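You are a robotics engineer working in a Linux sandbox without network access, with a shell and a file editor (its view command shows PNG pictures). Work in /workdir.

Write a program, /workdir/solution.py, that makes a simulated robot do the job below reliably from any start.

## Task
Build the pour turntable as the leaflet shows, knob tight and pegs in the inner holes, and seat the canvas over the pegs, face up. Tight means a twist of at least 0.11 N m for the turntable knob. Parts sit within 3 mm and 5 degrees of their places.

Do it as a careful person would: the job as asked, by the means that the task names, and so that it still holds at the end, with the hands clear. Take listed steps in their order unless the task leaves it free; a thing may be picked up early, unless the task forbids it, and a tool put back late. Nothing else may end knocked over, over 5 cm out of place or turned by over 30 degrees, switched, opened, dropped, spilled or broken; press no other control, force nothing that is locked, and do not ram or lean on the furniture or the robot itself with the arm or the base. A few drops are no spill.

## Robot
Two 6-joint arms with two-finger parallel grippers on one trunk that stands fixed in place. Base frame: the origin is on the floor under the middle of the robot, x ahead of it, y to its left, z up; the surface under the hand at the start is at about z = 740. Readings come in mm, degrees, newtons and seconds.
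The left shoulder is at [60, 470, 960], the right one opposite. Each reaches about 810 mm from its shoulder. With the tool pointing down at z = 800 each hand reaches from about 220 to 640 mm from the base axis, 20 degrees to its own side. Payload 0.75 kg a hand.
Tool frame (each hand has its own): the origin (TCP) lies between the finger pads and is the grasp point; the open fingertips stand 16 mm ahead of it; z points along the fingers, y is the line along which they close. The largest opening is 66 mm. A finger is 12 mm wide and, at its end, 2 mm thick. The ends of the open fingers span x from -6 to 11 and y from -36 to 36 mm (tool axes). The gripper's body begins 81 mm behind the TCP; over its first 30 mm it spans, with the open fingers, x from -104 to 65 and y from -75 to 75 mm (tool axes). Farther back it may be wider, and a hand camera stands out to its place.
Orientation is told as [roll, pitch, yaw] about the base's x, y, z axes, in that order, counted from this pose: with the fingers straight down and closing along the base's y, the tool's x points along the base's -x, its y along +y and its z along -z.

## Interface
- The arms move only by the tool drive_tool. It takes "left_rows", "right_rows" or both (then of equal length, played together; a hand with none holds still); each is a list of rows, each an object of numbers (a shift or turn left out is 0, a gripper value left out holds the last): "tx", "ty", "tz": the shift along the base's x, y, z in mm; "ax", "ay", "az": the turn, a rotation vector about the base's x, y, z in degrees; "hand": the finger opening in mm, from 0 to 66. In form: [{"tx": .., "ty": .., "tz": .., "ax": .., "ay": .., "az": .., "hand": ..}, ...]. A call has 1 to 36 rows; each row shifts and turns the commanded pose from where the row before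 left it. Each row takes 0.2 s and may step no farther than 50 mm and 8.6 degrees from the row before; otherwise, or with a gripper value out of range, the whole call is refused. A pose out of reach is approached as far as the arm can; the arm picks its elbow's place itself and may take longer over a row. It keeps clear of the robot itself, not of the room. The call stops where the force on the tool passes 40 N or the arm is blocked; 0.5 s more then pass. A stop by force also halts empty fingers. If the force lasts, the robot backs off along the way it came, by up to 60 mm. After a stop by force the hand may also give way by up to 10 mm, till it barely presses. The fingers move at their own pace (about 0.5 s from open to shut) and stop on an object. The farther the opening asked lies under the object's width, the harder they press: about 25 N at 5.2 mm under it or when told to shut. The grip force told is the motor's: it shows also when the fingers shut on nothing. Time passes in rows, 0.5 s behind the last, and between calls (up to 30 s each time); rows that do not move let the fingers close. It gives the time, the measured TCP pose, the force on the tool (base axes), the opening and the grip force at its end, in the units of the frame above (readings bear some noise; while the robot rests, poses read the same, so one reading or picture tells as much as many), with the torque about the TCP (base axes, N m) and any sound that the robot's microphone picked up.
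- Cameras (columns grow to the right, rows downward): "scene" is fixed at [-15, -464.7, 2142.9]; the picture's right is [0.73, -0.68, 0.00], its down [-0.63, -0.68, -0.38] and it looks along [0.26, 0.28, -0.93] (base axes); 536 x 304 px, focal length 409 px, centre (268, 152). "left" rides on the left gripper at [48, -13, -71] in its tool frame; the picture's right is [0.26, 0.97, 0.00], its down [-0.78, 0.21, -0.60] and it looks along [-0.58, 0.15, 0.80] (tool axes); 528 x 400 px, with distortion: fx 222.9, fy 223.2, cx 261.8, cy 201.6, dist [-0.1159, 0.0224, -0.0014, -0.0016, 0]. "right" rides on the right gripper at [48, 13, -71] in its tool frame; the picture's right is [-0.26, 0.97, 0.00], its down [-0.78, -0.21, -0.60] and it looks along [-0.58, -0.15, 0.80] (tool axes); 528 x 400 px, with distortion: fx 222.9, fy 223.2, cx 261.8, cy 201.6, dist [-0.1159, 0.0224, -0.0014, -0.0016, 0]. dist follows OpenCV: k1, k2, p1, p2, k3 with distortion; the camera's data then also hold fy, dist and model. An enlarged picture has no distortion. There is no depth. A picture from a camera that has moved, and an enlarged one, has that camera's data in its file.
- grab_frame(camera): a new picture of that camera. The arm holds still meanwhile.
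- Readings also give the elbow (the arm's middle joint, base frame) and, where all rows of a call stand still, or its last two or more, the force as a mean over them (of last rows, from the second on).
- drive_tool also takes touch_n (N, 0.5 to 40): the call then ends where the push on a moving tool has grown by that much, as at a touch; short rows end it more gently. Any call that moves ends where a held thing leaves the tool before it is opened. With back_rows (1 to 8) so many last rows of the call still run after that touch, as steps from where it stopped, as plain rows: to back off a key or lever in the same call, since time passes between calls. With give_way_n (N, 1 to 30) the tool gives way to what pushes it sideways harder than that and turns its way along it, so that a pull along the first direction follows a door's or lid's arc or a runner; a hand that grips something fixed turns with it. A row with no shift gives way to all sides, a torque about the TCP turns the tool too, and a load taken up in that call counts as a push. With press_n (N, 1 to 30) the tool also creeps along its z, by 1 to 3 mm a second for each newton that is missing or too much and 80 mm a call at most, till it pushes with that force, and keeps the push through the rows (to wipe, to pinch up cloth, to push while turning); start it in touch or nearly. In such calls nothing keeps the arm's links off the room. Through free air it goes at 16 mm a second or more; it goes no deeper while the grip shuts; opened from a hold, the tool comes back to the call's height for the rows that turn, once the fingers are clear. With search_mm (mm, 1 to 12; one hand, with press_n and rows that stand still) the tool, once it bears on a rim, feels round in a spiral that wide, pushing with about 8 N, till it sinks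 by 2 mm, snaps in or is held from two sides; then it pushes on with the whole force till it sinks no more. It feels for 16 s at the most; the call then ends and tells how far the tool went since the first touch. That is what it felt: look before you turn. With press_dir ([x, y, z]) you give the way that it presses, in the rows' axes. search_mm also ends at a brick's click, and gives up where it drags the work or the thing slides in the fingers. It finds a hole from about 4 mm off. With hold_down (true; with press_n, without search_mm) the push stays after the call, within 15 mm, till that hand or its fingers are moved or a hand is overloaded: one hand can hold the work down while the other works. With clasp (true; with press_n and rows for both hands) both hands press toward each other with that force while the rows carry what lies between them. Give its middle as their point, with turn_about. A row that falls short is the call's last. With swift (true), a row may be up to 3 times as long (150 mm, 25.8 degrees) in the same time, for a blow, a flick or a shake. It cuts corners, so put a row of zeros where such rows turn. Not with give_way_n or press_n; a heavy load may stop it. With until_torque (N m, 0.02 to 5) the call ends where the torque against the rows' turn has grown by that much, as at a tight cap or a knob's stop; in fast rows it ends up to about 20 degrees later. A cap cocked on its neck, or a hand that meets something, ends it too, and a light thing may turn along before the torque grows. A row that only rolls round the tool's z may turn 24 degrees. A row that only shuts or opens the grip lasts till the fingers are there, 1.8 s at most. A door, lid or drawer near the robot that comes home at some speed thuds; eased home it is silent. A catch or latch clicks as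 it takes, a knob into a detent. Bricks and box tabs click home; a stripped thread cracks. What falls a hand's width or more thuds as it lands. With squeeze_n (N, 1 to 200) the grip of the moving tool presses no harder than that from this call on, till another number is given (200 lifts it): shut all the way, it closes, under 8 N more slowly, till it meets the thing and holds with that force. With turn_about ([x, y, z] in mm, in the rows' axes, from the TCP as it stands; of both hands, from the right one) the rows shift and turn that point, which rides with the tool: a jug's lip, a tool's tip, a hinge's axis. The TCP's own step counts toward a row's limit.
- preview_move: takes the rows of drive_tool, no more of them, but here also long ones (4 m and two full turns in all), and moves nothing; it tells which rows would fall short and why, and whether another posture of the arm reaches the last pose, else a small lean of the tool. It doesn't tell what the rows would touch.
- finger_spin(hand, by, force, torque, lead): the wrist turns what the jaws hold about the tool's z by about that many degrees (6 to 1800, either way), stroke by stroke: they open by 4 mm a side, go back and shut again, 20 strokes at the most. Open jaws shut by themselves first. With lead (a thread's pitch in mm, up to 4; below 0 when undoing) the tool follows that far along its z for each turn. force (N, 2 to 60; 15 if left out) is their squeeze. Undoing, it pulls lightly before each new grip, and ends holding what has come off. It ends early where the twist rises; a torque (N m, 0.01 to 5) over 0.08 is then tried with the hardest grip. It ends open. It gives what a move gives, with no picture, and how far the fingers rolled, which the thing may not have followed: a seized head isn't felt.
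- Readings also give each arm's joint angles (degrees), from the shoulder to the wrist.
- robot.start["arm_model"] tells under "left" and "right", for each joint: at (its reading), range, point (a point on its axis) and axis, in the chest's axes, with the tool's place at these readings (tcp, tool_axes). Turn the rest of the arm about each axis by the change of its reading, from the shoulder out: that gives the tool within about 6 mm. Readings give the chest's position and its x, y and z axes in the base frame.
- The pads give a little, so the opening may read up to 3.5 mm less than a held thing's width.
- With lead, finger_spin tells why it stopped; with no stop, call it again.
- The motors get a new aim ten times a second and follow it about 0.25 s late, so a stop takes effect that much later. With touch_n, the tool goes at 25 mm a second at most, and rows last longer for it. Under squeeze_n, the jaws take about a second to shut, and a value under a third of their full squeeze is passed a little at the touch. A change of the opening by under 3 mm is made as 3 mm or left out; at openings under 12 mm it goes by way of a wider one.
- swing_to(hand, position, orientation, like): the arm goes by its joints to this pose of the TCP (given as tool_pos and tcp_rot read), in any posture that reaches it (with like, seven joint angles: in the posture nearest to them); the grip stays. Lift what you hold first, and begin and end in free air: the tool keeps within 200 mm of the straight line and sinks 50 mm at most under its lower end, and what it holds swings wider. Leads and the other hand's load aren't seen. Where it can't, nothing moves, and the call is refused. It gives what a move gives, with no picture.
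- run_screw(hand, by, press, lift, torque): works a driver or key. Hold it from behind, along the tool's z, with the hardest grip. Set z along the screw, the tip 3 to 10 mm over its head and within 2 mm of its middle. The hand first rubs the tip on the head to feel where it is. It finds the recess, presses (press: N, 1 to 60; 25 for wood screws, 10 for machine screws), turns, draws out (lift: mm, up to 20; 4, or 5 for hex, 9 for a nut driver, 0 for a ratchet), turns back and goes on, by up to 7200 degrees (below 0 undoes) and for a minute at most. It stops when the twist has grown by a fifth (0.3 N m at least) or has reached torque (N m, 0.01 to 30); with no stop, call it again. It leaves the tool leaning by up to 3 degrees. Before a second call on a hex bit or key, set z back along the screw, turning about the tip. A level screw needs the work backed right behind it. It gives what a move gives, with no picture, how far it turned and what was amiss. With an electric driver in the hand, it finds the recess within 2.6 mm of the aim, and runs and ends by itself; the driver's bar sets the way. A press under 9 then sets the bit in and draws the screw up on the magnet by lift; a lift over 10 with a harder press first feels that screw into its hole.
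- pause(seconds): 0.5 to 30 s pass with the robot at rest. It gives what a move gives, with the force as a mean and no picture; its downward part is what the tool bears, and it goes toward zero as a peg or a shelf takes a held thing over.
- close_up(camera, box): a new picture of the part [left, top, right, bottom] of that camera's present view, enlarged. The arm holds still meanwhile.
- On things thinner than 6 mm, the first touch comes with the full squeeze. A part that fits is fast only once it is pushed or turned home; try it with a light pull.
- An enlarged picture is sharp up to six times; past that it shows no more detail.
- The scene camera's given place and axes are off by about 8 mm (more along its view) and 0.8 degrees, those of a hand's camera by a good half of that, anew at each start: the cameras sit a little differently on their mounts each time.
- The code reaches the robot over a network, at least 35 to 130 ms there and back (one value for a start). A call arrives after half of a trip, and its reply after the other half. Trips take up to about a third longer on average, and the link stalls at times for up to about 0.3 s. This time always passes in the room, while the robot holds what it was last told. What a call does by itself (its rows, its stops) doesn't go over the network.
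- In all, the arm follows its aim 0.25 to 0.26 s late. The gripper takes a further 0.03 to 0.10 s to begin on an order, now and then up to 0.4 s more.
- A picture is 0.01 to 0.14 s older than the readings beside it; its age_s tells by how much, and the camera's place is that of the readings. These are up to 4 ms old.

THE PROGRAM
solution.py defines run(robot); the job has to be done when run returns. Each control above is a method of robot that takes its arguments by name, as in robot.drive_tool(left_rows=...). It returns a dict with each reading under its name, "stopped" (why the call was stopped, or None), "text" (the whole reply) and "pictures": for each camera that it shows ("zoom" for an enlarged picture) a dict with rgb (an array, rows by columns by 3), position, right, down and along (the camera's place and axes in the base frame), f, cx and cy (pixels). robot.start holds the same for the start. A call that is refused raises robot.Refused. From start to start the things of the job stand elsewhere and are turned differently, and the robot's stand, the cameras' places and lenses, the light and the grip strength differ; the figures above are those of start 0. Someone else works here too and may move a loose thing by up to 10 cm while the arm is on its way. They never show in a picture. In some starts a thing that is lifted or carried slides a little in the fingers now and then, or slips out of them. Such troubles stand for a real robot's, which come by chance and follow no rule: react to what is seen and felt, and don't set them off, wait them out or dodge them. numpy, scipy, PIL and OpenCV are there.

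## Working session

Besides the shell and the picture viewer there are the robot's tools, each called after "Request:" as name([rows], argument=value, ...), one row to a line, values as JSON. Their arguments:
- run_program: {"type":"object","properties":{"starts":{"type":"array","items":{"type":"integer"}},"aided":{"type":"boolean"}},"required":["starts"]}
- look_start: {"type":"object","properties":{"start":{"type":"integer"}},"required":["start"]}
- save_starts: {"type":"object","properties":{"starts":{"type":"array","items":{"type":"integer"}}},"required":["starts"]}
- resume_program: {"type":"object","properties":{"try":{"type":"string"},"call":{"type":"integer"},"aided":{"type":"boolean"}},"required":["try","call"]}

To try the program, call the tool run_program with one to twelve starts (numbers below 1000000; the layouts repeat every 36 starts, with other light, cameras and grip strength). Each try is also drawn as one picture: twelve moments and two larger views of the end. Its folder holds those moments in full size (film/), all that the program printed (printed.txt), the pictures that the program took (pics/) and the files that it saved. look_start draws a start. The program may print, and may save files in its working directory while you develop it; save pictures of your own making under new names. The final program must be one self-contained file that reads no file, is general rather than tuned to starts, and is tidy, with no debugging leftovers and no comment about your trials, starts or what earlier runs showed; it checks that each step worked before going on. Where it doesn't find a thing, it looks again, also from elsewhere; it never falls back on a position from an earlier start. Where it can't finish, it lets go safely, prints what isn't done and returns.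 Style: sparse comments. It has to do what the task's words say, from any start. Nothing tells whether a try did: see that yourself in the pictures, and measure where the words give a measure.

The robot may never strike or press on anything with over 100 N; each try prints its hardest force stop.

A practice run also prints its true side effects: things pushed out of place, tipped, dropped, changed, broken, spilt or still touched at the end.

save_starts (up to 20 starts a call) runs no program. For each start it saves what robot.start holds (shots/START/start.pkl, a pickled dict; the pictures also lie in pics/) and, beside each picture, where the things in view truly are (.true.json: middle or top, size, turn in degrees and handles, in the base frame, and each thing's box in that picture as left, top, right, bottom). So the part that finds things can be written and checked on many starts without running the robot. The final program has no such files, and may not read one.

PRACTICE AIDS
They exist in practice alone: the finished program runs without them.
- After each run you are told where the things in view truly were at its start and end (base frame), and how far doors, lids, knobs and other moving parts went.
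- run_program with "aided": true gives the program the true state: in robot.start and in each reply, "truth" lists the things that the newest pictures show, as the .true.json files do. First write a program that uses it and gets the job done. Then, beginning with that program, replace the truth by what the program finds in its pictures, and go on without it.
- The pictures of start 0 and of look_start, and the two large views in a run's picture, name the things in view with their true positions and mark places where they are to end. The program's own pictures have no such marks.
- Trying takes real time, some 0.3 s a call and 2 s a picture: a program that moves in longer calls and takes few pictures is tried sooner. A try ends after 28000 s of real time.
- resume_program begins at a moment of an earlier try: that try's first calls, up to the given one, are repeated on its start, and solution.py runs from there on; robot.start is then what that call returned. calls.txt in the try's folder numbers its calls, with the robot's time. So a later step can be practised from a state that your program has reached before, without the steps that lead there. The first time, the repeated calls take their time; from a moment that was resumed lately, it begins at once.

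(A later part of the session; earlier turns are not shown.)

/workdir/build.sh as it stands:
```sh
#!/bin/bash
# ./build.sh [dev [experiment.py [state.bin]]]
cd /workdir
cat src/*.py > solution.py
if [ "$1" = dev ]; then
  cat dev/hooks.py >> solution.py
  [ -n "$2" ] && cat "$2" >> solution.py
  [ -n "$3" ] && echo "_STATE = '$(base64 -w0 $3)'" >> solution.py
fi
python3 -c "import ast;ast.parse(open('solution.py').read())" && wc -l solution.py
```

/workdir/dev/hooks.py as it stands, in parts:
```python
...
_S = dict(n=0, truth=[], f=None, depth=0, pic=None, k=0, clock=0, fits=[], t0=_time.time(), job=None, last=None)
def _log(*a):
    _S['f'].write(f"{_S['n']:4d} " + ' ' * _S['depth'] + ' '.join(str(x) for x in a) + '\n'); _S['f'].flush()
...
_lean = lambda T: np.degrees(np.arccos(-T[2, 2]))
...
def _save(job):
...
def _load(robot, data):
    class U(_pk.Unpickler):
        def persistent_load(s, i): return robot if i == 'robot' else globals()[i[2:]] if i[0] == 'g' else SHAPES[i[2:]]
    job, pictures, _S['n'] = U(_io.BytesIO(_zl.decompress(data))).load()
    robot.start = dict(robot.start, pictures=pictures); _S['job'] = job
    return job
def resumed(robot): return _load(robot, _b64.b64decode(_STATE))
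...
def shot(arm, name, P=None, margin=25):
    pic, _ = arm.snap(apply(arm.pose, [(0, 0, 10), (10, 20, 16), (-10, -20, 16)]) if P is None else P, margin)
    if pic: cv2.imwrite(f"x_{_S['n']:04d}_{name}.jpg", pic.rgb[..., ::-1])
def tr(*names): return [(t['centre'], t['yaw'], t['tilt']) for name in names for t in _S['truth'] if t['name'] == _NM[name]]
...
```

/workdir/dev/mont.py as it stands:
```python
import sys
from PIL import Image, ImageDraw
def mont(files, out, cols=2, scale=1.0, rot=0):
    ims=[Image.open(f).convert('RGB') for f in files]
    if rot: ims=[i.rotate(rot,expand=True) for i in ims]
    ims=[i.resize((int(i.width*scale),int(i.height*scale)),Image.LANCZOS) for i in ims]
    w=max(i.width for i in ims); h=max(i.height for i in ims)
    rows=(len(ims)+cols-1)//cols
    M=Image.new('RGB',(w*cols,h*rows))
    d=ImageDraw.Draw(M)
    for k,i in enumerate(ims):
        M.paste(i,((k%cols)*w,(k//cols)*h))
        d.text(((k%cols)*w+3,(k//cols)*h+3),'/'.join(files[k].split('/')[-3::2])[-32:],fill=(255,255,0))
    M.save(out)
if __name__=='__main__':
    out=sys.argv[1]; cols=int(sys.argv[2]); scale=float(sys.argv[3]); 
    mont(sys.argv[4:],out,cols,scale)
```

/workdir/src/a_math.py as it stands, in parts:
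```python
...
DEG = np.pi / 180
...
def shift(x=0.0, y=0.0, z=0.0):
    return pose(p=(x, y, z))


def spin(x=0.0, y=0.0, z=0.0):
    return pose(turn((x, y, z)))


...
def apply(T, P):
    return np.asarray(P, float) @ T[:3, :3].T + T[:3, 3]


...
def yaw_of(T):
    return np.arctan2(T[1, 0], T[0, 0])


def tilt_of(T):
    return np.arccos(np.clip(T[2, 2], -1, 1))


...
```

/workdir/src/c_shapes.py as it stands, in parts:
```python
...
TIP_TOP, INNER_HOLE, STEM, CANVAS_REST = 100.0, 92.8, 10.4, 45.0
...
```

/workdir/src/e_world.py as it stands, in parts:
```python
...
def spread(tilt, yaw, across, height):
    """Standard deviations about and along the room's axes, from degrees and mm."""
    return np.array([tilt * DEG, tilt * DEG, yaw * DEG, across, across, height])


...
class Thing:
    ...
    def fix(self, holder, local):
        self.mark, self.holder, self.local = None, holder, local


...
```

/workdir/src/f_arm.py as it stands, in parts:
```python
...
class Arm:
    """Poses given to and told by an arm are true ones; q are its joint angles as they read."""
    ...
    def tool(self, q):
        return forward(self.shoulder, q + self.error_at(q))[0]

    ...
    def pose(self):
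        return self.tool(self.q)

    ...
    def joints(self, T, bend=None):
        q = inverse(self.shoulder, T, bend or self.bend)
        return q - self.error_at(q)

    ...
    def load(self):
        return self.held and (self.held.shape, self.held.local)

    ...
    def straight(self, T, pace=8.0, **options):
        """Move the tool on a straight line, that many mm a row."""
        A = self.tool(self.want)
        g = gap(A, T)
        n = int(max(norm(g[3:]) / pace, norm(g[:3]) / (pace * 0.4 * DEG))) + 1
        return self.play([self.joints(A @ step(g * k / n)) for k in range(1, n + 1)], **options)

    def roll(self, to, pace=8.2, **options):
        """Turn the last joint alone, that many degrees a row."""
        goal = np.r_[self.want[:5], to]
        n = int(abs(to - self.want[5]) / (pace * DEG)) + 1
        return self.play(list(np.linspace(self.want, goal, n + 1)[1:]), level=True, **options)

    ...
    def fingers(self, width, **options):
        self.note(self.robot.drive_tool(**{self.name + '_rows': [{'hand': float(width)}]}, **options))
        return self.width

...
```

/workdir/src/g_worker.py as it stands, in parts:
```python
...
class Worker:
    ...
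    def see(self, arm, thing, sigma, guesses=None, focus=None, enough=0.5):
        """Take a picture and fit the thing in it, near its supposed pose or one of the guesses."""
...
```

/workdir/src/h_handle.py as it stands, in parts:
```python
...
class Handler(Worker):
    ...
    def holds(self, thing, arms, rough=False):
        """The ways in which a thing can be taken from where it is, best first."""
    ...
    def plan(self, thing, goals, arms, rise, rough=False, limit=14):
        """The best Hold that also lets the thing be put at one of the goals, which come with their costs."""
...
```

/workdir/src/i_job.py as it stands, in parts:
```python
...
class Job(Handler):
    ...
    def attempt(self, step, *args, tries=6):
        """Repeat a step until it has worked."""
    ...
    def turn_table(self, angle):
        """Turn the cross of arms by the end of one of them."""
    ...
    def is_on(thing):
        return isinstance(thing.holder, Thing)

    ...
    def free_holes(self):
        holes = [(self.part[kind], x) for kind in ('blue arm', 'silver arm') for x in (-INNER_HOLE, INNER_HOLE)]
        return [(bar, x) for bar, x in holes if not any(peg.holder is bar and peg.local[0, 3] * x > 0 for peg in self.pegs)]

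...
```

View /workdir/view/a.png

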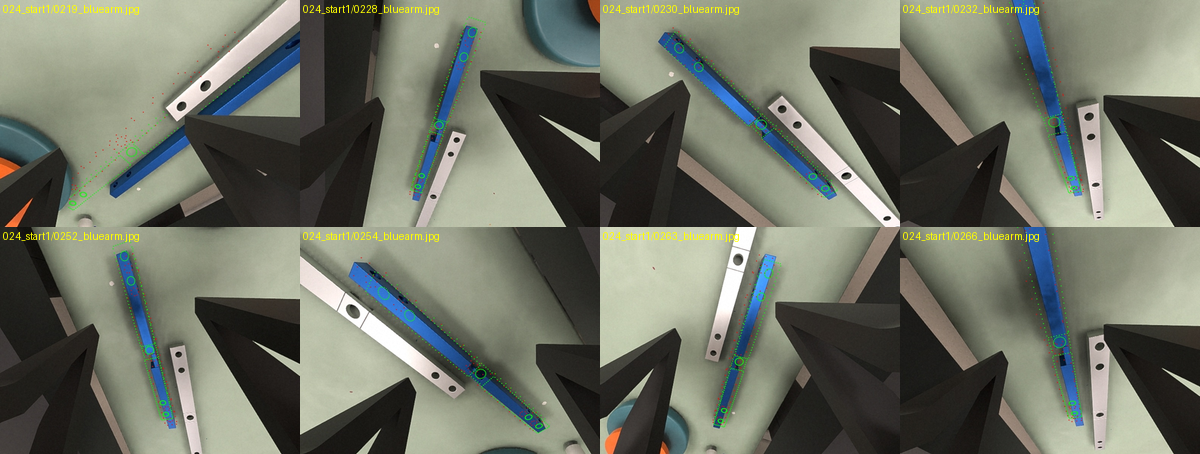

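Request:
run_program(starts=[1,9], aided=true)

```text
start 1: the program ran to its end; ended at 580 s after 418 calls; force stops 0; side effects: sp knob is still touched; picture: runs/025_start1/film.png
truly, at the start (base frame, mm): turntable base middle [393.0, 32.0, 790.0], turned 105.0 degrees; thrust bearing middle [575.0, -123.0, 746.0], turned -6.0 degrees; turntable hub middle [388.0, -199.0, 756.0], turned 90.0 degrees; blue turntable arm middle [267.0, -273.0, 746.0], turned -92.0 degrees; silver turntable arm middle [305.0, -350.0, 746.0], turned -90.0 degrees; brass collar middle [531.0, -186.0, 746.0], turned 136.0 degrees; canvas peg middle [257.0, 413.0, 762.0], turned 86.0 degrees; canvas peg middle [269.0, 329.0, 762.0], turned 87.0 degrees; canvas peg middle [272.0, 269.0, 762.0], turned 144.0 degrees; canvas peg middle [257.0, -17.0, 762.0], turned -114.0 degrees; class canvas middle [415.0, 260.0, 793.0], turned -90.0 degrees; turntable knob middle [560.0, -276.0, 747.0], turned -72.0 degrees
truly, at the end (base frame, mm): turntable base middle [388.0, -29.0, 790.0], turned 120.0 degrees; turntable hub middle [388.0, -29.0, 797.0], turned 85.0 degrees; blue turntable arm middle [388.0, -29.0, 813.0], turned -93.0 degrees; silver turntable arm middle [388.0, -29.0, 813.0], turned 177.0 degrees; brass collar middle [388.0, -29.0, 825.0], turned 178.0 degrees; canvas peg middle [257.0, 413.0, 762.0], turned 86.0 degrees; canvas peg middle [269.0, 329.0, 762.0], turned 87.0 degrees; canvas peg middle [272.0, 269.0, 762.0], turned 144.0 degrees; canvas peg middle [257.0, -17.0, 762.0], turned -114.0 degrees; class canvas middle [415.0, 260.0, 793.0], turned -90.0 degrees; turntable knob middle [388.0, -29.0, 839.0], turned 127.0 degrees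; turntable leaflet middle [735.0, 19.0, 873.0], turned -83.0 degrees

start 9: the program ran to its end; ended at 582 s after 414 calls; force stops 0; side effects: sp knob is still touched; picture: runs/025_start9/film.png
truly, at the start (base frame, mm): turntable base middle [567.0, -87.0, 790.0], turned 49.0 degrees; thrust bearing middle [399.0, -178.0, 746.0], turned 157.0 degrees; turntable hub middle [635.0, -325.0, 756.0], turned -57.0 degrees; blue turntable arm middle [327.0, -435.0, 746.0], turned -101.0 degrees; silver turntable arm middle [399.0, -439.0, 746.0], turned -89.0 degrees; brass collar middle [454.0, -408.0, 746.0], turned 163.0 degrees; canvas peg middle [416.0, 373.0, 762.0], turned 153.0 degrees; canvas peg middle [287.0, 237.0, 762.0], turned 43.0 degrees; canvas peg middle [352.0, 80.0, 762.0], turned -171.0 degrees; canvas peg middle [434.0, -264.0, 762.0], turned -6.0 degrees; class canvas middle [515.0, 210.0, 793.0], turned -90.0 degrees; turntable knob middle [640.0, -481.0, 747.0], turned -16.0 degrees
truly, at the end (base frame, mm): turntable base middle [410.0, -58.0, 790.0], turned 20.0 degrees; thrust bearing middle [411.0, -58.0, 775.0], turned 97.0 degrees; turntable hub middle [411.0, -58.0, 797.0], turned -89.0 degrees; blue turntable arm middle [411.0, -58.0, 813.0], turned -88.0 degrees; silver turntable arm middle [411.0, -58.0, 813.0], turned -179.0 degrees; brass collar middle [411.0, -58.0, 825.0], turned -137.0 degrees; canvas peg middle [416.0, 373.0, 762.0], turned 153.0 degrees; canvas peg middle [287.0, 237.0, 762.0], turned 43.0 degrees; canvas peg middle [352.0, 80.0, 762.0], turned -171.0 degrees; canvas peg middle [434.0, -264.0, 762.0], turned -6.0 degrees; class canvas middle [515.0, 210.0, 793.0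], turned -90.0 degrees; turntable knob middle [410.0, -58.0, 839.0], turned -124.0 degrees; turntable leaflet middle [849.0, -152.0, 873.0], turned -93.0 degrees
```

```bash
cd /workdir && for R in $(ls -d runs/* | tail -2); do echo $R; grep 'TROUBLE\|STOP\|CRASH\|END' $R/log.txt | cut -c1-200;  ls $R | grep state | tr '\n' ' '; done; R=$(ls -d runs/* | tail -2 | head -1); grep -v 'learn\|see_fing' $R/log.txt | cut -c1-200 | sed -n '/plan knob/,$p'
```

```text
runs/025_start1
 417 STOPPED stopped in row 20 (right hand): the torque grew by the amount asked; the commanded pose is now the measured one
 418 END t=580 real=650 in calls 622
state_0047.bin state_0066.bin state_0132.bin state_0194.bin state_0245.bin state_0293.bin state_0335.bin state_0372.bin state_0379.bin state_0385.bin state_0391.bin state_0397.bin state_0403.bin state_0409.bin state_0415.bin state_0418.bin runs/025_start9
 413 STOPPED stopped in row 21 (right hand): the torque grew by the amount asked; the commanded pose is now the measured one
 414 END t=582 real=671 in calls 642
state_0042.bin state_0061.bin state_0126.bin state_0187.bin state_0238.bin state_0288.bin state_0334.bin state_0369.bin state_0375.bin state_0381.bin state_0387.bin state_0393.bin state_0399.bin state_0405.bin state_0411.bin state_0414.bin  338 plan knob right cost 1.1 lean 0 open 52 q [20. 50. 68.  2. 60. 22.] -> [379. -27. 831.] q [53. 46. 59.  2. 75. 42.]
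 340 see r knob share 0.73 n 138 d 133 off 2.3 err [-7.1  1.6  1.6] tilt 0.4/0
 351 creep -> 0.5 n 9 entry: lat 1.7 2.4 1.1 ang 0.1 F0 2.6 after: maxlat 1.1 maxFxy 5.1 maxF 0.0 end F 2.8 2.8 2.5
 352 take width 32.5
 355 see r knob share 0.78 n 91 d 94 off 1.1 err [-6.6  1.8  1.1] tilt 0.4/0 moved [-0.1 -0.4 -0.   0.4  0.2  1. ]
 358 see r base share 0.94 n 59 d 219 off 1.3 err [-6.4  0.2 -0.1] tilt 0.2/0
 360 see r knob share 0.78 n 91 d 94 off 0.0 err [-5.  -0.1  3.1] tilt 0.1/1 moved [-0.1  0.2 -0.  -0.   0.   0. ]
 372 creep -> 13.7 n 12 entry: lat 0.9 1.7 1.9 ang 0.6 F0 1.9 after: maxlat 1.9 maxFxy 6.1 maxF 0.0 end F 3.2 1.6 10.0
 372 height 10.677573222391288 local [ 1.   0.2 18. ] [([387.0, -26.0, 847.0], 122.0, 0)] [  53.5   44.6   58.9    1.3   74.8 -137.7]
 373 first p [379.6 -26.1 859.3] q6 -48.5 -48.1 w 32.5 F [-2.1 -5.   6.7] T [-0.08, -0.21, 0.04]
 374 first p [379.7 -26.  858.9] q6 41.0 41.5 w 32.5 F [ 4.2  4.5 15.6] T [-0.38, 0.11, 0.03]
 375 first p [379.7 -26.  858.4] q6 131.4 131.8 w 32.5 F [ 4.6  5.9 14.3] T [-0.14, 0.18, 0.05]
 378 see r knob share 0.79 n 137 d 86 off 2.2 err [-6.1 -0.1  1.6] tilt 0.2/0
 378 [([387.0, -26.0, 846.0], -148.0, 0), ([387.0, -26.0, 790.0], 123.0, 0), ([386.0, -27.0, 813.0], -91.0, 0)]
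 378 knob at [380.9 -26.1 840.6] in hand [ 4.1 -1.3 10.7]
 379 creep -> -1.1 n 1 entry: lat 4.4 ang 0.7 F0 -0.8 after: maxlat 4.4 maxFxy 12.2 maxF 0.0 end F -0.8
 379 open p [377.2 -28.3 847.9] q6 -145.0 -144.8 w 45.6 F [-7.8 -9.4 -0.8] T [0.13, -0.07, 0.0]
 380 shut p [377.3 -27.  847.7] q6 -144.9 -144.8 w 31.9 F [-0.5 -0.9  4.2] T [0.08, 0.23, 0.0]
 381 rolled p [381.1 -31.1 846.8] q6 144.6 145.0 w 31.9 F [-0.5 -4.3  4. ] T [-0.05, 0.29, 0.06]
 384 see r knob share 0.76 n 138 d 83 off 3.0 err [-5.8  0.4  1.5] tilt 0.5/0
 384 [([388.0, -29.0, 845.0], -77.0, 0), ([388.0, -29.0, 790.0], 120.0, 0), ([388.0, -29.0, 813.0], -93.0, 0)]
 384 knob at [382.1 -28.6 839.5] in hand [2.8 2.  6.5]
 385 open p [379.3 -27.5 845.9] q6 -145.0 -145.0 w 45.9 F [0.1 0.9 0.9] T [-0.16, 0.07, 0.01]
 386 shut p [380.6 -28.6 845.6] q6 -145.1 -145.0 w 32.5 F [3.  3.6 6. ] T [-0.24, 0.07, 0.01]
 387 rolled p [381.1 -28.9 844.6] q6 144.3 145.0 w 32.5 F [-2.3 -3.6  0.6] T [0.13, 0.19, 0.06]
 390 see r knob share 0.77 n 138 d 83 off 1.1 err [-5.7  0.5  1.4] tilt 0.6/0
 390 [([388.0, -29.0, 844.0], -5.0, 0), ([388.0, -29.0, 790.0], 120.0, 0), ([388.0, -29.0, 813.0], -93.0, 0)]
 390 knob at [382.3 -28.5 838.4] in hand [ 1.5 -0.1  5.4]
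 391 open p [381.3 -28.2 846. ] q6 -145.0 -145.0 w 45.6 F [-4.  -5.5  0.3] T [0.0, -0.06, -0.02]
 392 shut p [381.8 -28.5 845.9] q6 -145.3 -145.0 w 32.5 F [1.1 1.4 4.9] T [-0.32, 0.05, 0.0]
 393 rolled p [381.2 -27.6 844.8] q6 144.2 145.0 w 32.2 F [-2.  -2.5 -0.1] T [0.01, 0.23, 0.02]
 396 see r knob share 0.76 n 138 d 84 off 1.0 err [-5.7  0.3  1.4] tilt 0.3/0
 396 [([388.0, -29.0, 843.0], 69.0, 0), ([388.0, -29.0, 790.0], 120.0, 0), ([388.0, -29.0, 813.0], -93.0, 0)]
 396 knob at [382.2 -28.7 837.4] in hand [0.8 1.  6.6]
 397 open p [381.2 -27.9 844. ] q6 -145.2 -145.0 w 46.2 F [-0.6 -1.3 -0.6] T [0.02, -0.06, -0.03]
 398 shut p [381.4 -28.2 843.9] q6 -145.3 -145.0 w 32.2 F [0.6 0.2 2.2] T [-0.18, 0.0, -0.02]
 399 rolled p [381.1 -28.2 842.8] q6 144.0 145.0 w 31.9 F [0.  0.  1.6] T [-0.08, 0.29, 0.03]
 402 see r knob share 0.78 n 137 d 84 off 0.9 err [-5.4  0.2  1.6] tilt 0.4/0
 402 [([388.0, -29.0, 842.0], 139.0, 0), ([388.0, -29.0, 790.0], 120.0, 0), ([388.0, -29.0, 813.0], -93.0, 0)]
 402 knob at [382.6 -28.8 836.6] in hand [0.8 0.2 5.6]
 403 open p [381.8 -28.9 842.4] q6 -145.1 -145.0 w 45.9 F [-3.3 -5.  -1.5] T [0.18, -0.11, -0.08]
 404 shut p [381.5 -28.5 842.4] q6 -145.1 -145.0 w 32.5 F [-3.9 -5.3 -0.2] T [0.01, -0.13, 0.02]
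 405 rolled p [381.3 -28.2 841.9] q6 144.0 145.0 w 32.5 F [4.5 6.6 4.1] T [-0.2, 0.37, 0.09]
 408 see r knob share 0.79 n 137 d 84 off 1.1 err [-5.6  0.2  1.6] tilt 0.4/0
 408 [([388.0, -29.0, 841.0], -150.0, 0), ([388.0, -29.0, 790.0], 120.0, 0), ([388.0, -29.0, 813.0], -93.0, 0)]
 408 knob at [382.4 -28.7 835.6] in hand [0.2 0.2 6.1]
 409 open p [382.2 -28.6 841.7] q6 -144.9 -145.0 w 45.6 F [1.  1.4 0.1] T [-0.13, 0.15, 0.01]
 410 shut p [382.1 -28.5 841.7] q6 -145.3 -145.0 w 31.9 F [-5.4 -7.   0.9] T [0.09, -0.19, -0.03]
 411 rolled p [381.3 -27.8 841.1] q6 144.5 145.0 w 31.9 F [0.9 3.5 0.2] T [0.0, 0.24, 0.02]
 414 see r knob share 0.81 n 136 d 84 off 1.1 err [-5.7  0.4  1.5] tilt 0.4/0
 414 [([388.0, -29.0, 840.0], -78.0, 0), ([388.0, -29.0, 790.0], 120.0, 0), ([388.0, -29.0, 813.0], -93.0, 0)]
 414 knob at [382.3 -28.5 834.5] in hand [ 0.4 -0.1  6.8]
 415 open p [382.1 -28.8 841.3] q6 -144.8 -145.0 w 45.9 F [0.1 0.5 0.2] T [-0.05, 0.09, -0.01]
 416 shut p [382.1 -28.4 841.4] q6 -145.2 -145.0 w 32.5 F [-6.5 -7.1 -1.3] T [0.2, -0.22, -0.07]
 417 STOPPED stopped in row 20 (right hand): the torque grew by the amount asked; the commanded pose is now the measured one
 417 rolled p [380.1 -30.2 840.3] q6 7.5 7.5 w 32.2 F [-1.3 -1.6  1. ] T [0.09, -0.13, -0.2]
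 417 : [[1.0, 0.0, 0.0], [0.0, 1.0, 0.0001], [0.0, -0.0001, 1.0]]
stopped in row 20 (right hand): the torque grew by the amount asked; the commanded pose is now the measured one
 418 [([388.0, -29.0, 839.0], 127.0, 0), ([388.0, -29.0, 790.0], 120.0, 0), ([388.0, -29.0, 813.0], -93.0, 0)]
 418 END t=580 real=650 in calls 622
```

```bash
cd /workdir && grep 'rolled\|STOP' runs/025_start9/log.txt | cut -c1-150 | tail -5; cat > dev/x5.py <<'E'
def experiment(robot):
    job = resumed(robot); arm = job.right
    st = lambda tag: _log(tag, 'q6', round(arm.q[5] / DEG, 1), round(arm.want[5] / DEG, 1), 'Tz', arm.torque[2], 'F', arm.force)
    arm.fingers(0); st('shut')
    arm.roll(-60 * DEG); st('')
    for a in list(range(-50, -20, 10)) + list(range(-20, 40, 3)):
        arm.roll(a * DEG); st('')
        if arm.torque[2] > 0.42: break
    shot(arm, 'tight'); _log(tr('knob', 'base', 'blue arm'))
    arm.fingers(46); st('open'); shot(arm, 'open'); _log(tr('knob', 'base', 'blue arm'))
    arm.straight(shift(z=70) @ arm.tool(arm.want))
    job.part['knob'].fix(job.part['base'], shift(z=92)); _save(job)
    job.turn_table(40 * DEG); _log(tr('knob', 'base', 'blue arm'))
    job.attempt(job.set_peg, max(job.pegs, key=lambda peg: peg.pose[1, 3]), tries=1)
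    peg = next(p for p in job.pegs if job.is_on(p))
    _save(job)
    T = job.left.tool(job.left.want)
    shot(job.left, 'peg', apply(peg.pose, peg.shape.P), 15); _log(tr('knob', 'base', 'blue arm', 'peg'))
    job.see(job.left, peg, spread(2, 0.1, 1.5, 3)); _log(peg.pose[:3, 3])
E
./build.sh dev dev/x5.py runs/025_start1/state_0415.bin
```

```text
 395 rolled p [411.3 -57.6 845.1] q6 144.5 145.0 w 31.8 F [-0.8  0.1 -0.6] T [0.1, -0.08, 0.1]
 401 rolled p [410.4 -56.5 844. ] q6 144.7 145.0 w 32.6 F [ 1.   5.4 -0.4] T [-0.06, -0.05, 0.04]
 407 rolled p [409.1 -54.  843.3] q6 144.4 145.0 w 32.2 F [-2.6  2.  -0.4] T [0.09, -0.59, 0.11]
 413 STOPPED stopped in row 21 (right hand): the torque grew by the amount asked; the commanded pose is now the measured one
 413 rolled p [406.9 -57.1 842.8] q6 13.7 13.7 w 32.0 F [-1.4 -1.   3. ] T [0.12, -0.13, -0.21]
1888 solution.py
```

Request:
resume_program(try="runs/025_start1", call=415, aided=true)

```text
start 1: the program ran to its end; ended at 679 s after 79 calls; force stops 0; side effects: none; picture: runs/026_start1/film.png
truly, at the start (base frame, mm): turntable base middle [393.0, 32.0, 790.0], turned 105.0 degrees; thrust bearing middle [575.0, -123.0, 746.0], turned -6.0 degrees; turntable hub middle [388.0, -199.0, 756.0], turned 90.0 degrees; blue turntable arm middle [267.0, -273.0, 746.0], turned -92.0 degrees; silver turntable arm middle [305.0, -350.0, 746.0], turned -90.0 degrees; brass collar middle [531.0, -186.0, 746.0], turned 136.0 degrees; canvas peg middle [257.0, 413.0, 762.0], turned 86.0 degrees; canvas peg middle [269.0, 329.0, 762.0], turned 87.0 degrees; canvas peg middle [272.0, 269.0, 762.0], turned 144.0 degrees; canvas peg middle [257.0, -17.0, 762.0], turned -114.0 degrees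; class canvas middle [415.0, 260.0, 793.0], turned -90.0 degrees; turntable knob middle [560.0, -276.0, 747.0], turned -72.0 degrees
truly, at the end (base frame, mm): turntable base middle [388.0, -29.0, 790.0], turned 120.0 degrees; turntable hub middle [388.0, -28.0, 797.0], turned 127.0 degrees; blue turntable arm middle [388.0, -28.0, 813.0], turned -51.0 degrees; silver turntable arm middle [388.0, -28.0, 813.0], turned -143.0 degrees; canvas peg middle [446.0, -100.0, 831.0], turned 155.0 degrees; canvas peg middle [269.0, 329.0, 762.0], turned 87.0 degrees; canvas peg middle [272.0, 269.0, 762.0], turned 144.0 degrees; canvas peg middle [257.0, -17.0, 762.0], turned -114.0 degrees; class canvas middle [415.0, 260.0, 793.0], turned -90.0 degrees; turntable knob middle [388.0, -29.0, 839.0], turned 119.0 degrees; turntable leaflet middle [735.0, 19.0, 873.0], turned -83.0 degrees
```

```bash
cd /workdir && R=$(ls -d runs/* | tail -1); echo $R; grep -v 'learn\|see_fing' $R/log.txt | cut -c1-260
```

```text
runs/026_start1
 416 shut q6 -145.2 -145.0 Tz -0.06 F [-5.5 -6.8 -1.2]
 417  q6 -60.8 -60.0 Tz 0.07 F [2.  2.4 4.9]
 418  q6 -50.9 -50.0 Tz 0.04 F [-0.3 -1.2  4. ]
 419  q6 -41.1 -40.0 Tz 0.06 F [-2.9 -6.3  1.9]
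 420  q6 -30.7 -30.0 Tz 0.03 F [-3.5 -5.5  0.2]
 421  q6 -20.9 -20.0 Tz 0.04 F [-4.3 -6.8  0.3]
 422  q6 -17.7 -17.0 Tz 0.02 F [-2.5 -2.5  3. ]
 423  q6 -14.6 -14.0 Tz 0.02 F [-7.3 -8.2  0.8]
 424  q6 -11.6 -11.0 Tz 0.05 F [-5.6 -7.3 -0.1]
 425  q6 -8.9 -8.0 Tz 0.03 F [-5.7 -6.8 -0.4]
 426  q6 -6.0 -5.0 Tz 0.07 F [-6.7 -7.5  0. ]
 427  q6 -3.3 -2.0 Tz 0.08 F [-6.6 -7.7  0.5]
 428  q6 -0.2 1.0 Tz 0.14 F [-0.5  0.6  6.9]
 429  q6 2.5 4.0 Tz 0.15 F [-7.3 -8.6 -0.5]
 430  q6 6.1 7.0 Tz 0.15 F [-6.4 -7.1  0.3]
 431  q6 8.8 10.0 Tz 0.18 F [-6.  -7.6 -0.1]
 432  q6 11.5 13.0 Tz 0.18 F [-5.2 -6.7 -0.7]
 433  q6 14.6 16.0 Tz 0.25 F [-7.  -8.2 -0.2]
 434  q6 17.2 19.0 Tz 0.28 F [-5.5 -7.1  0.2]
 435  q6 19.5 22.0 Tz 0.53 F [-5.8 -6.2  0.2]
 436 [([388.0, -29.0, 839.0], 119.0, 0), ([388.0, -29.0, 790.0], 120.0, 0), ([388.0, -29.0, 813.0], -93.0, 0)]
 437 open q6 21.4 22.0 Tz 0.0 F [2.9 4.7 0.4]
 438 [([388.0, -29.0, 839.0], 119.0, 0), ([388.0, -29.0, 790.0], 120.0, 0), ([388.0, -29.0, 813.0], -93.0, 0)]
 439 turn_table 40.0
 447  see r blue arm share 0.95 n 98 d 203 off 1.7 err [-8.4  0.6  0.4] yaw 0.3 tilt 0.0/0
 447 [([388.0, -29.0, 839.0], 119.0, 0), ([388.0, -29.0, 790.0], 120.0, 0), ([388.0, -28.0, 813.0], -51.0, 0)]
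 447 attempt set_peg ['peg'] t=614 real=78
 447  inspect peg
 450   see l peg share 0.87 n 106 d 181 off 3.4 err [-6.8  0.9  1.1] tilt 0.2/0
 451   see l peg no fit FAILED
 451  plan peg left cost 4.9 lean 34 open 41 q [ 11.  19. 142. -38.  46. 162.] -> [438. -99. 809.] q [-56.  55.  49.   3.  41.  -9.]
 453  see l peg share 0.92 n 104 d 163 off 1.4 err [-7.7  0.3  0.9] tilt 0.2/0
 465  creep -> 0.6 n 10 entry: lat 1.1 0.4 0.0 ang 0.3 F0 3.2 after: maxlat 0.0 maxFxy 1.7 maxF 0.0 end F 3.3 3.2 2.8
 466  take width 21.7
 469  see l peg share 0.92 n 65 d 104 off 0.6 err [-7.2  1.2 -0.2] tilt 0.4/0 moved [-0.3  0.2  0.  -0.2 -0.5 -0.4]
 471  see l blue arm share 0.96 n 73 d 107 off 0.8 err [-8.4 -0.1  0.2] yaw -0.5 tilt 0.3/0
 473  see l peg share 0.93 n 65 d 104 off 0.1 err [-8.7 -0.   0.7] tilt 0.7/1 moved [ 0.   0.1  0.  -0.1  0.  -0.1]
 490  creep -> -0.6 n 17 entry: lat 0.9 1.0 1.5 ang 0.5 F0 1.8 after: maxlat 1.5 maxFxy 12.1 maxF 5.0 end F 5.0 6.7 5.2
 493 [([388.0, -29.0, 839.0], 119.0, 0), ([388.0, -29.0, 790.0], 120.0, 0), ([388.0, -28.0, 813.0], -51.0, 0), ([446.0, -100.0, 831.0], 155.0, 3), ([269.0, 329.0, 762.0], 87.0, 0), ([272.0, 269.0, 762.0], 144.0, 0), ([257.0, -17.0, 762.0], -114.0, 0)]
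 494 see l peg share 0.92 n 78 d 147 off 1.4 err [-9.2 -0.2  0.6] tilt 3.0/3
 494 [ 437.4 -100.   809. ]
 494 END t=678 real=135 in calls 128
```

```bash
cd /workdir && cat dev/cr.py; python3 dev/cr.py runs/026_start1 490; python3 dev/cr.py runs/023_start1 436;  python3 dev/cr.py runs/023_start6 475; python3 dev/mont.py view/a.png 3 0.6 runs/026_start1/x_0493_peg.jpg runs/026_start1/ov/0471_bluearm.jpg runs/026_start1/ov/0473_peg.jpg
```

```text
import pickle,sys,numpy as np
np.set_printoptions(precision=1,suppress=True,linewidth=250)
for n,t in pickle.load(open(sys.argv[1]+'/creeps.pkl','rb')):
    if str(n) in sys.argv[2:]:
        print(n); [print(' ',k,t[:,i]) for i,k in enumerate(('ahead','lat','F','Fxy'))]
490
  ahead [33.4 31.9 27.2 25.5 21.9 20.6 18.4 17.2 13.6 13.  10.8  9.8  8.7  6.4  5.1  2.6 -0.6]
  lat [2.2 1.  1.2 1.1 0.7 1.  1.  0.9 1.  1.5 0.7 0.9 0.9 0.6 1.1 1.2 1. ]
  F [2.  2.5 1.5 1.7 1.3 1.3 1.5 2.2 1.9 2.6 2.4 3.  3.8 4.  5.  6.7 5.2]
  Fxy [ 2.6  0.4  5.1  4.5  3.5  4.1  2.1  1.5  2.7  2.   2.4  2.4  2.1  2.9  1.2  1.7 12.1]
436
  ahead [31.1 28.8 26.  25.6 22.3 20.7 18.7 16.4 13.9 12.3 10.6  9.1  7.8  5.7  1.5  0.5]
  lat [2.5 2.3 0.4 0.5 0.2 0.5 0.6 0.7 0.9 1.  0.8 0.9 1.1 1.4 0.8 0.7]
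  F [1.3 0.5 2.1 3.2 2.2 1.5 1.8 2.3 1.8 2.3 3.1 4.2 3.9 4.8 4.  4.4]
  Fxy [1.4 5.6 0.  2.5 3.3 0.9 0.9 2.2 0.4 1.6 2.9 2.1 0.4 1.9 6.1 3.4]
475
  ahead [32.  27.8 28.1 27.7 24.6 24.  16.3 13.8 11.2 11.8 10.4  8.4  5.8  3.2  2.7 -1.1]
  lat [2.2 2.4 1.  2.1 1.7 1.3 1.8 1.8 1.8 1.1 1.  1.  0.9 0.9 1.8 1.7]
  F [2.  0.5 1.1 2.6 2.1 2.4 1.3 1.7 3.4 2.2 2.9 3.6 3.5 3.8 3.9 4.4]
  Fxy [ 0.9 14.1  0.8  2.1  4.7  2.8  7.7  4.  14.2  1.6  4.9  4.6  8.8  9.1  5.1  7.6]
```

View /workdir/view/a.png

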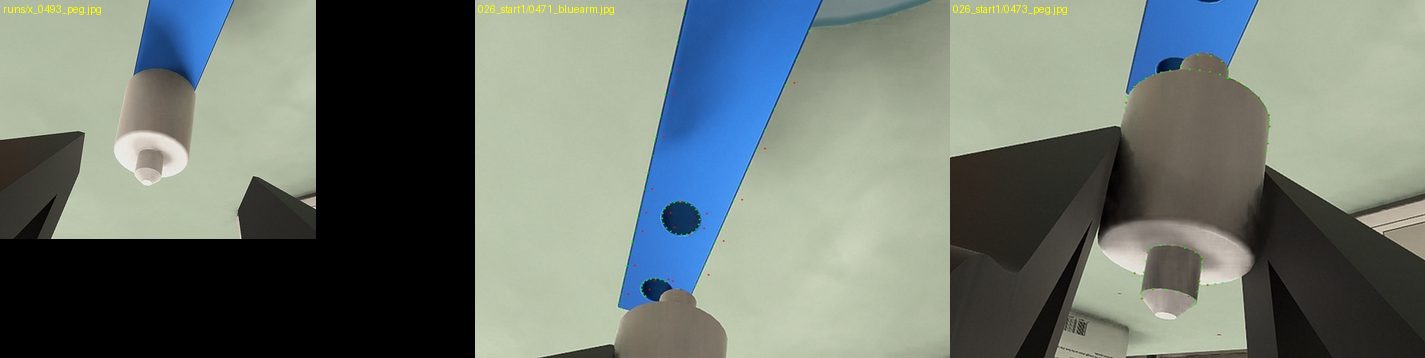

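```bash
cd /workdir
cat > dev/off.py <<'E'
import sys, pickle, types, time
sys.path.insert(0, '/workdir/dev')
import glob
exec(''.join(open(f).read() for f in sorted(glob.glob('/workdir/src/*.py'))) + open('/workdir/dev/hooks.py').read())
_S['f'] = sys.stdout
import layout
class Dummy:
    start = {}
    class Refused(Exception): pass
def state(path): return _load(Dummy(), open(path, 'rb').read())
def fresh(s):
    """A job with the true layout of start s."""
    r = Dummy(); r.start = pickle.load(open(f'/workdir/shots/{s}/start.pkl', 'rb')); r.start.setdefault('stopped', None); r.start.setdefault('text', '')
    return Job(r)
E
cat > dev/p1.py <<'E'
exec(open('/workdir/dev/off.py').read())
job = state(sorted(glob.glob('/workdir/runs/026_start1/state*'))[-1])
for t in job.world.things: print(t.kind, t.pose[:3, 3], round(yaw_of(t.pose) / DEG), round(tilt_of(t.pose) / DEG), t.checked)
for peg in job.pegs:
    if job.is_on(peg): continue
    t0 = time.time(); H = job.holds(peg, job.arms); print(peg.pose[:3, 3], len(H), f'{time.time() - t0:.1f}s')
    for lean in (0, 9, 18, 26, 34, 42, 50, 60):
        h = [h for h in H if abs(_lean(h.tool) - lean) < 4]
        if h: print('  ', lean, len(h), h[0].arm.name, round(h[0].cost, 1), (h[0].arm.joints(h[0].tool, 1) / DEG).round())
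E
python3 dev/p1.py; sed -n 1,134p src/d_survey.py
```

```text
base [379.6 -27.4 740. ] -1 0 True
bearing [379.6 -27.4 769. ] -31 0 True
hub [379.6 -27.4 780.7] 39 0 True
blue arm [379.6 -27.4 807.4] 129 0 True
silver arm [379.6 -27.4 807.4] -141 0 True
collar [379.6 -27.4 819.4] 44 0 True
knob [379.6 -27.4 832. ] -1 0 True
canvas [408.9 258.9 785. ] 0 0 True
battens [408.7 259.  740. ] 0 0 False
rack [225.9 257.3 740. ] -90 0 False
leaflet [632.5  11.3 740. ] 6 0 False
platform [  0.   0. 740.] 0 0 False
peg [250.4 -16.3 740. ] 0 0 False
peg [261.1 329.5 740. ] 0 0 False
peg [ 437.4 -100.   809. ] 129 0 True
peg [263.6 266.4 740. ] 0 0 False
[250.4 -16.3 740. ] 235 1.2s
   0 88 right 4.2 [66. 43. 81.  2. 55. 23.]
   9 107 left 0.8 [-70.  46.  76.   8.  55. -76.]
   18 16 left 6.4 [-63.  40.  88. -21.  38.  55.]
   26 24 left 6.0 [-59.  41.  89. -36.  40. -95.]
[261.1 329.5 740. ] 73 0.5s
   0 19 left 0.6 [-33.  12. 142.  -2.  24. -33.]
   9 34 left 1.3 [-30.  14. 138. -11.  34. 156.]
   18 20 left 5.2 [-27.  18. 132. -14.  44. 162.]
[263.6 266.4 740. ] 107 0.6s
   0 29 left 0.3 [-43.  16. 133.  -2.  29. -43.]
   9 41 left 0.8 [-48.  14. 138.  16.  21. -65.]
   18 24 left 4.2 [ -55.   15.  139.   40.   24. -109.]
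   26 10 left 9.1 [ -61.   18.  136.   45.   35. -134.]
   34 3 left 13.0 [ -60.   29.  118.   24.   60. -154.]


# ---------------------------------------------------------------- finding things on the table

CELL, CORNER, MAP_SIZE, MAP_Z = 2.0, np.array([150.0, -760.0]), (375, 690), TABLE + 12
# Log red and log blue over green, counted from the table's colour.
COLOURS = {'table': (0, 0), 'teal': (-0.3, 0.2), 'blue': (-0.7, 0.65), 'orange': (0.85, -0.5),
           'brass': (0.3, -0.7), 'wood': (0.39, -0.24), 'grey': (0.09, 0.13)}
# Colour, length, width (none if round) and height of what shows from above.
LOOKS = {'canvas': ('white', 203, 203, 60), 'base': ('teal', 160, 0, 15), 'hub': ('orange', 110, 0, 8),
         'blue arm': ('blue', 260, 21, 9), 'silver arm': ('white', 260, 21, 10), 'rack': ('wood', 200, 32, 12),
         'collar': ('brass', 26, 0, 9), 'knob': ('dark', 35, 0, 9), 'bearing': ('white', 34, 0, 11),
         'peg': ('white', 24, 0, 24)}


def tones(rgb):
    """Colour and brightness against the table's, or None where no table shows."""
    log = np.log(cv2.GaussianBlur(rgb.astype(np.float32), (0, 0), 0.8) + 3)
    red, blue, light = log[..., 0] - log[..., 1], log[..., 2] - log[..., 1], log.max(2)
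    table = (np.abs(red + blue + 0.26) < 0.14) & (np.abs(red + 0.03) < 0.2) & (light > 4)
    if table.mean() < 0.05:
        return None
    out = np.dstack([red, blue, light])
    return out - np.median(out[table], axis=0)


def patch(length, width, yaw, reach, x=0.0):
    u, v = np.mgrid[-reach:reach + 1, -reach:reach + 1] * CELL
    u, v = u * np.cos(yaw) + v * np.sin(yaw) - x, v * np.cos(yaw) - u * np.sin(yaw)
    inside = np.minimum(length / 2 - np.abs(u), width / 2 - np.abs(v)) if width else length / 2 - np.hypot(u, v)
    return np.clip(inside / CELL + 0.5, 0, 1).astype(np.float32)


def mean_over(image, area):
    return cv2.filter2D(image, -1, area / area.sum(), borderType=cv2.BORDER_CONSTANT)


class TableMap:
    """The table from above, sorted by colour, made of pictures that were taken from one place."""

    def __init__(self, pictures, camera):
        self.eye = camera[:3, 3]
        xy = np.moveaxis(np.indices(MAP_SIZE), 0, -1) * CELL + CORNER
        self.points = np.dstack([xy, np.full(MAP_SIZE, MAP_Z)])
        tone, self.seen = np.zeros(MAP_SIZE + (3,), np.float32), np.zeros(MAP_SIZE, bool)
        C = apply(inv(camera), self.points)
        for picture in pictures:
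            uv, toned = picture.project(C), tones(picture.rgb)
            if toned is not None:
                inside = picture.holds(uv, 1) & (C[..., 2] > 1)
                tone[inside] = cv2.remap(toned, uv.astype(np.float32), None, cv2.INTER_LINEAR)[inside]
                self.seen |= inside
        nearest = np.argmin([norm(tone[..., :2] - colour) for colour in COLOURS.values()], axis=0)
        self.light = np.ascontiguousarray(tone[..., 2])
        masks = {name: nearest == k for k, name in enumerate(COLOURS)}
        masks['dark'] = (masks['grey'] | masks['table']) & (self.light < -0.42)
        masks['white'] = masks['grey'] & (self.light > -0.3)
        masks['table'] &= ~masks['dark'] & self.seen
        masks['orange'] |= masks['wood']
        top = cv2.findNonZero(cv2.morphologyEx(masks['table'].astype(np.uint8), cv2.MORPH_OPEN, np.ones((15, 15))))
        if top is not None:
            self.seen &= cv2.fillConvexPoly(np.zeros(MAP_SIZE, np.uint8), cv2.convexHull(top), 1) > 0
        self.masks = {name: (mask & self.seen).astype(np.float32) for name, mask in masks.items()}

    def blank(self, shape, T, grow=4.0, ground=True):
        """Leave out what a known thing covers."""
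        P = apply(inv(T), self.points[::2, ::2].reshape(-1, 3))
        eye = apply(inv(T), self.eye)
        near = norm(np.cross(unit(P - eye), eye)) < shape.radius + grow
        covered = np.zeros(len(P), np.uint8)
        covered[near] = shape.hides(eye, P[near] + (P[near] - eye) * 11 / (self.eye[2] - MAP_Z), grow)
        self.wipe(cv2.resize(covered.reshape(self.points[::2, ::2].shape[:2]), MAP_SIZE[::-1]) > 0, ground)

    def blank_clutter(self):
        """Leave out everything big that is still there."""
        other = (self.seen & (self.masks['table'] == 0) & (self.masks['wood'] == 0)).astype(np.uint8)
        big = cv2.morphologyEx(other, cv2.MORPH_OPEN, cv2.getStructuringElement(cv2.MORPH_ELLIPSE, (37, 37)))
        self.wipe(cv2.dilate(big, np.ones((21, 21))) > 0, False)

    def wipe(self, covered, ground):
        for name, mask in self.masks.items():
            mask[covered] = ground and name == 'table'
        self.seen[covered] &= ground

    def pose_at(self, score, yaw, height):
        i, j = np.unravel_index(score.argmax(), score.shape)
        p = self.eye + (self.points[i, j] - self.eye) * (self.eye[2] - TABLE - height) / (self.eye[2] - MAP_Z)
        return shift(p[0], p[1], TABLE) @ spin(z=yaw)

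    def leaflet(self):
        """The pose of the middle of the leaflet's front edge."""
        other = (self.seen & (self.masks['table'] == 0)).astype(np.float32)
        best = (0.6, None)
        for yaw in np.arange(-24, 25, 3) * DEG:
            inside = patch(40, 420, yaw, 125, 20)
            score = (mean_over(other, inside) - 0.5 * mean_over(other, patch(16, 420, yaw, 125, -8))
                     - 0.5 * mean_over(other, patch(40, 470, yaw, 125, 20) - inside)) * (self.points[..., 0] > 450)
            if score.max() > best[0]:
                best = (score.max(), self.pose_at(score, yaw, 3))
        return best[1]

    def find(self, kind):
        """Score and pose of the best match for that kind of thing."""
        colour, length, width, height = LOOKS[kind]
        scale = (self.eye[2] - MAP_Z) / (self.eye[2] - TABLE - height)
        length, width, mask = length * scale, width * scale, self.masks[colour]
        reach = int(np.hypot(length, width) / 2 / CELL) + 9
        yaws = [0] if not width else np.arange(-45, 45, 3) if width == length else np.arange(-90, 90, 3)
        best = (0, None)
        for yaw in np.array(yaws) * DEG:
            inside = patch(length, width, yaw, reach)
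            around = patch(length + 20, width and width + 20, yaw, reach) - inside
            score = mean_over(mask, inside) - mean_over(mask + ~self.seen, around)
            if kind == 'bearing':
                bore = patch(8, 0, 0, reach)
                depth = mean_over(self.light, inside - patch(14, 0, 0, reach)) - mean_over(self.light, bore)
                score = (score + 0.1) * np.clip(depth / 0.35, 0, 1)
            if length < 50:
                ground = self.masks['table'] + self.masks['wood']
                score *= np.clip(mean_over(ground, patch(length + 40, 0, 0, reach + 5) - np.pad(inside, 5)) / 0.55, 0, 1)
            if score.max() > best[0]:
                best = (score.max(), self.pose_at(score, yaw, height))
        return best

    def take(self, kind):
        """Find a thing and leave it out from then on."""
        score, T = self.find(kind)
        if score < (0.3 if kind == 'peg' else 0.45):
            return None
        if kind == 'canvas':
            T = T @ shift(z=CANVAS_REST)
        if kind != 'rack':
            self.blank(SHAPES[kind], T, 5.0 if kind in ('peg', 'canvas') else 3.0)
        return T
```

```bash
cd /workdir && grep -A8 '438 attempt' runs/023_start1/log.txt | cut -c1-150; grep -A8 '477 attempt' runs/023_start6/log.txt | cut -c1-150; cat > dev/p1.py <<'E'
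exec(open('/workdir/dev/off.py').read())
job = state(sorted(glob.glob('/workdir/runs/026_start1/state*'))[-1])
goals = lambda: [(0, bar.pose @ shift(x, 0, 12 - STEM) @ spin(z=yaw * DEG)) for bar, x in job.free_holes() for yaw in range(0, 360, 20)]
for peg in job.pegs:
    if job.is_on(peg): continue
    t0 = time.time(); job.plan(peg, goals(), job.arms, 35, limit=40); print(peg.pose[:3, 3], f'{time.time() - t0:.1f}s')
E
python3 dev/p1.py; python3 dev/layout.py; python3 dev/mont.py view/b.png 4 0.4 runs/023_start1/ov/044[0-2]*.jpg runs/023_start6/ov/04[78]*.jpg; ls runs/023_start1/ov | tail -4
```

```text
 438 attempt set_peg ['peg'] t=755 real=875
 438  inspect peg
 441   see l peg share 0.91 n 107 d 181 off 2.5 err [-7.2  1.5  0.5] tilt 0.2/0
 441   learn peg [261.9 330.4 740.1] err [-7.1  1.4  0.1] tilt 0.1/0
 442   see l peg share 0.90 n 106 d 207 off 5.0 err [-7.   1.2  0.1] tilt 0.4/0
 442   learn peg [265.2 270.  740. ] err [-6.7  1.   0. ] tilt 0.1/0
 442  plan peg none
 442  move_aside peg
 442   plan peg none
 477 attempt set_peg ['peg'] t=800 real=877
 477  inspect peg
 480   see l peg share 0.95 n 107 d 180 off 3.5 err [-4.4 -0.7  0.6] tilt 0.1/0
 480   learn peg [368.8 241.5 740.1] err [-4.2 -0.5  0.1] tilt 0.0/0
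 481   see l peg share 0.86 n 78 d 159 off 4.4 err [-4.3 -0.9  0.1] tilt 0.1/0
 481   learn peg [330.7 184.1 745. ] err [-4.3 -0.9  0. ] tilt 0.0/0
 481  plan peg none
 481  move_aside peg
 481   plan peg none
 494 plan peg right cost 32.5 lean 25 open 33 q [ 59.  35. 103.  39.  29. 104.] -> [307. -85. 809.] q [57. 48. 60. -0. 96. -4.]
[250.4 -16.3 740. ] 8.5s
 494 plan peg none
[261.1 329.5 740. ] 3.4s
 494 plan peg left cost 17.4 lean 34 open 33 q [ -60.   29.  118.   24.   60. -154.] -> [307. -85. 809.] q [-55.  52.  55. -38.  64.  85.]
[263.6 266.4 740. ] 4.6s
0: base (501.0, -198.0) R 518 L 800 canvas (465.0, 160.0) -90.0 pegs 4
1: base (393.0, 32.0) R 602 L 550 canvas (415.0, 260.0) -90.0 pegs 4
2: base (507.0, -143.0) R 554 L 759 TILT canvas peg [375.0, 215.0, 751.0] -91.0 90 canvas (515.0, 160.0) -90.0 pegs 4
3: base (601.0, -158.0) R 625 L 829 canvas (515.0, 160.0) -90.0 pegs 4
4: base (435.0, 68.0) R 656 L 550 canvas (415.0, 360.0) -90.0 pegs 2
5: base (450.0, -9.0) R 604 L 618 canvas (515.0, 310.0) -90.0 pegs 4
6: base (484.0, -90.0) R 569 L 702 canvas (515.0, 210.0) -90.0 pegs 4
7: base (480.0, 78.0) R 690 L 575 canvas (465.0, 310.0) -90.0 pegs 4
8: base (507.0, -11.0) R 641 L 657 canvas (415.0, 260.0) -90.0 pegs 4
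9: base (567.0, -87.0) R 635 L 753 canvas (515.0, 210.0) -90.0 pegs 4
10: base (515.0, 8.0) R 660 L 648 canvas (465.0, 210.0) -90.0 pegs 4
11: base (425.0, 26.0) R 616 L 575 TILT canvas peg [287.0, 328.0, 751.0] 94.0 90 canvas (415.0, 260.0) -90.0 pegs 4
12: base (560.0, -238.0) R 551 L 867 canvas (565.0, 210.0) -90.0 pegs 4
13: base (547.0, 26.0) R 695 L 659 canvas (465.0, 260.0) -90.0 pegs 4
14: base (341.0, 47.0) R 588 L 508 canvas (415.0, 360.0) -90.0 pegs 4
15: base (539.0, -18.0) R 659 L 684 TILT canvas peg [444.0, 179.0, 751.0] -92.0 90 canvas (565.0, 210.0) -90.0 pegs 4
16: base (577.0, 7.0) R 703 L 694 TILT canvas peg [282.0, 400.0, 751.0] -90.0 90 canvas (515.0, 310.0) -90.0 pegs 4
17: base (443.0, -101.0) R 532 L 688 canvas (465.0, 310.0) -90.0 pegs 4
18: base (590.0, -156.0) R 616 L 820 canvas (565.0, 160.0) -90.0 pegs 4
19: base (407.0, -21.0) R 567 L 601 canvas (465.0, 310.0) -90.0 pegs 4
20: base (454.0, -48.0) R 577 L 651 canvas (415.0, 260.0) -90.0 pegs 4
21: base (557.0, -82.0) R 631 L 743 TILT canvas peg [346.0, 176.0, 751.0] 91.0 90 canvas (465.0, 160.0) -90.0 pegs 4
22: base (390.0, -27.0) R 552 L 597 TILT canvas peg [359.0, 198.0, 751.0] -94.0 90 canvas (465.0, 210.0) -90.0 pegs 4
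23: base (590.0, 23.0) R 724 L 693 canvas (515.0, 260.0) -90.0 pegs 4
0441_peg.jpg
0441_peg.pkl
0442_peg.jpg
0442_peg.pkl
```

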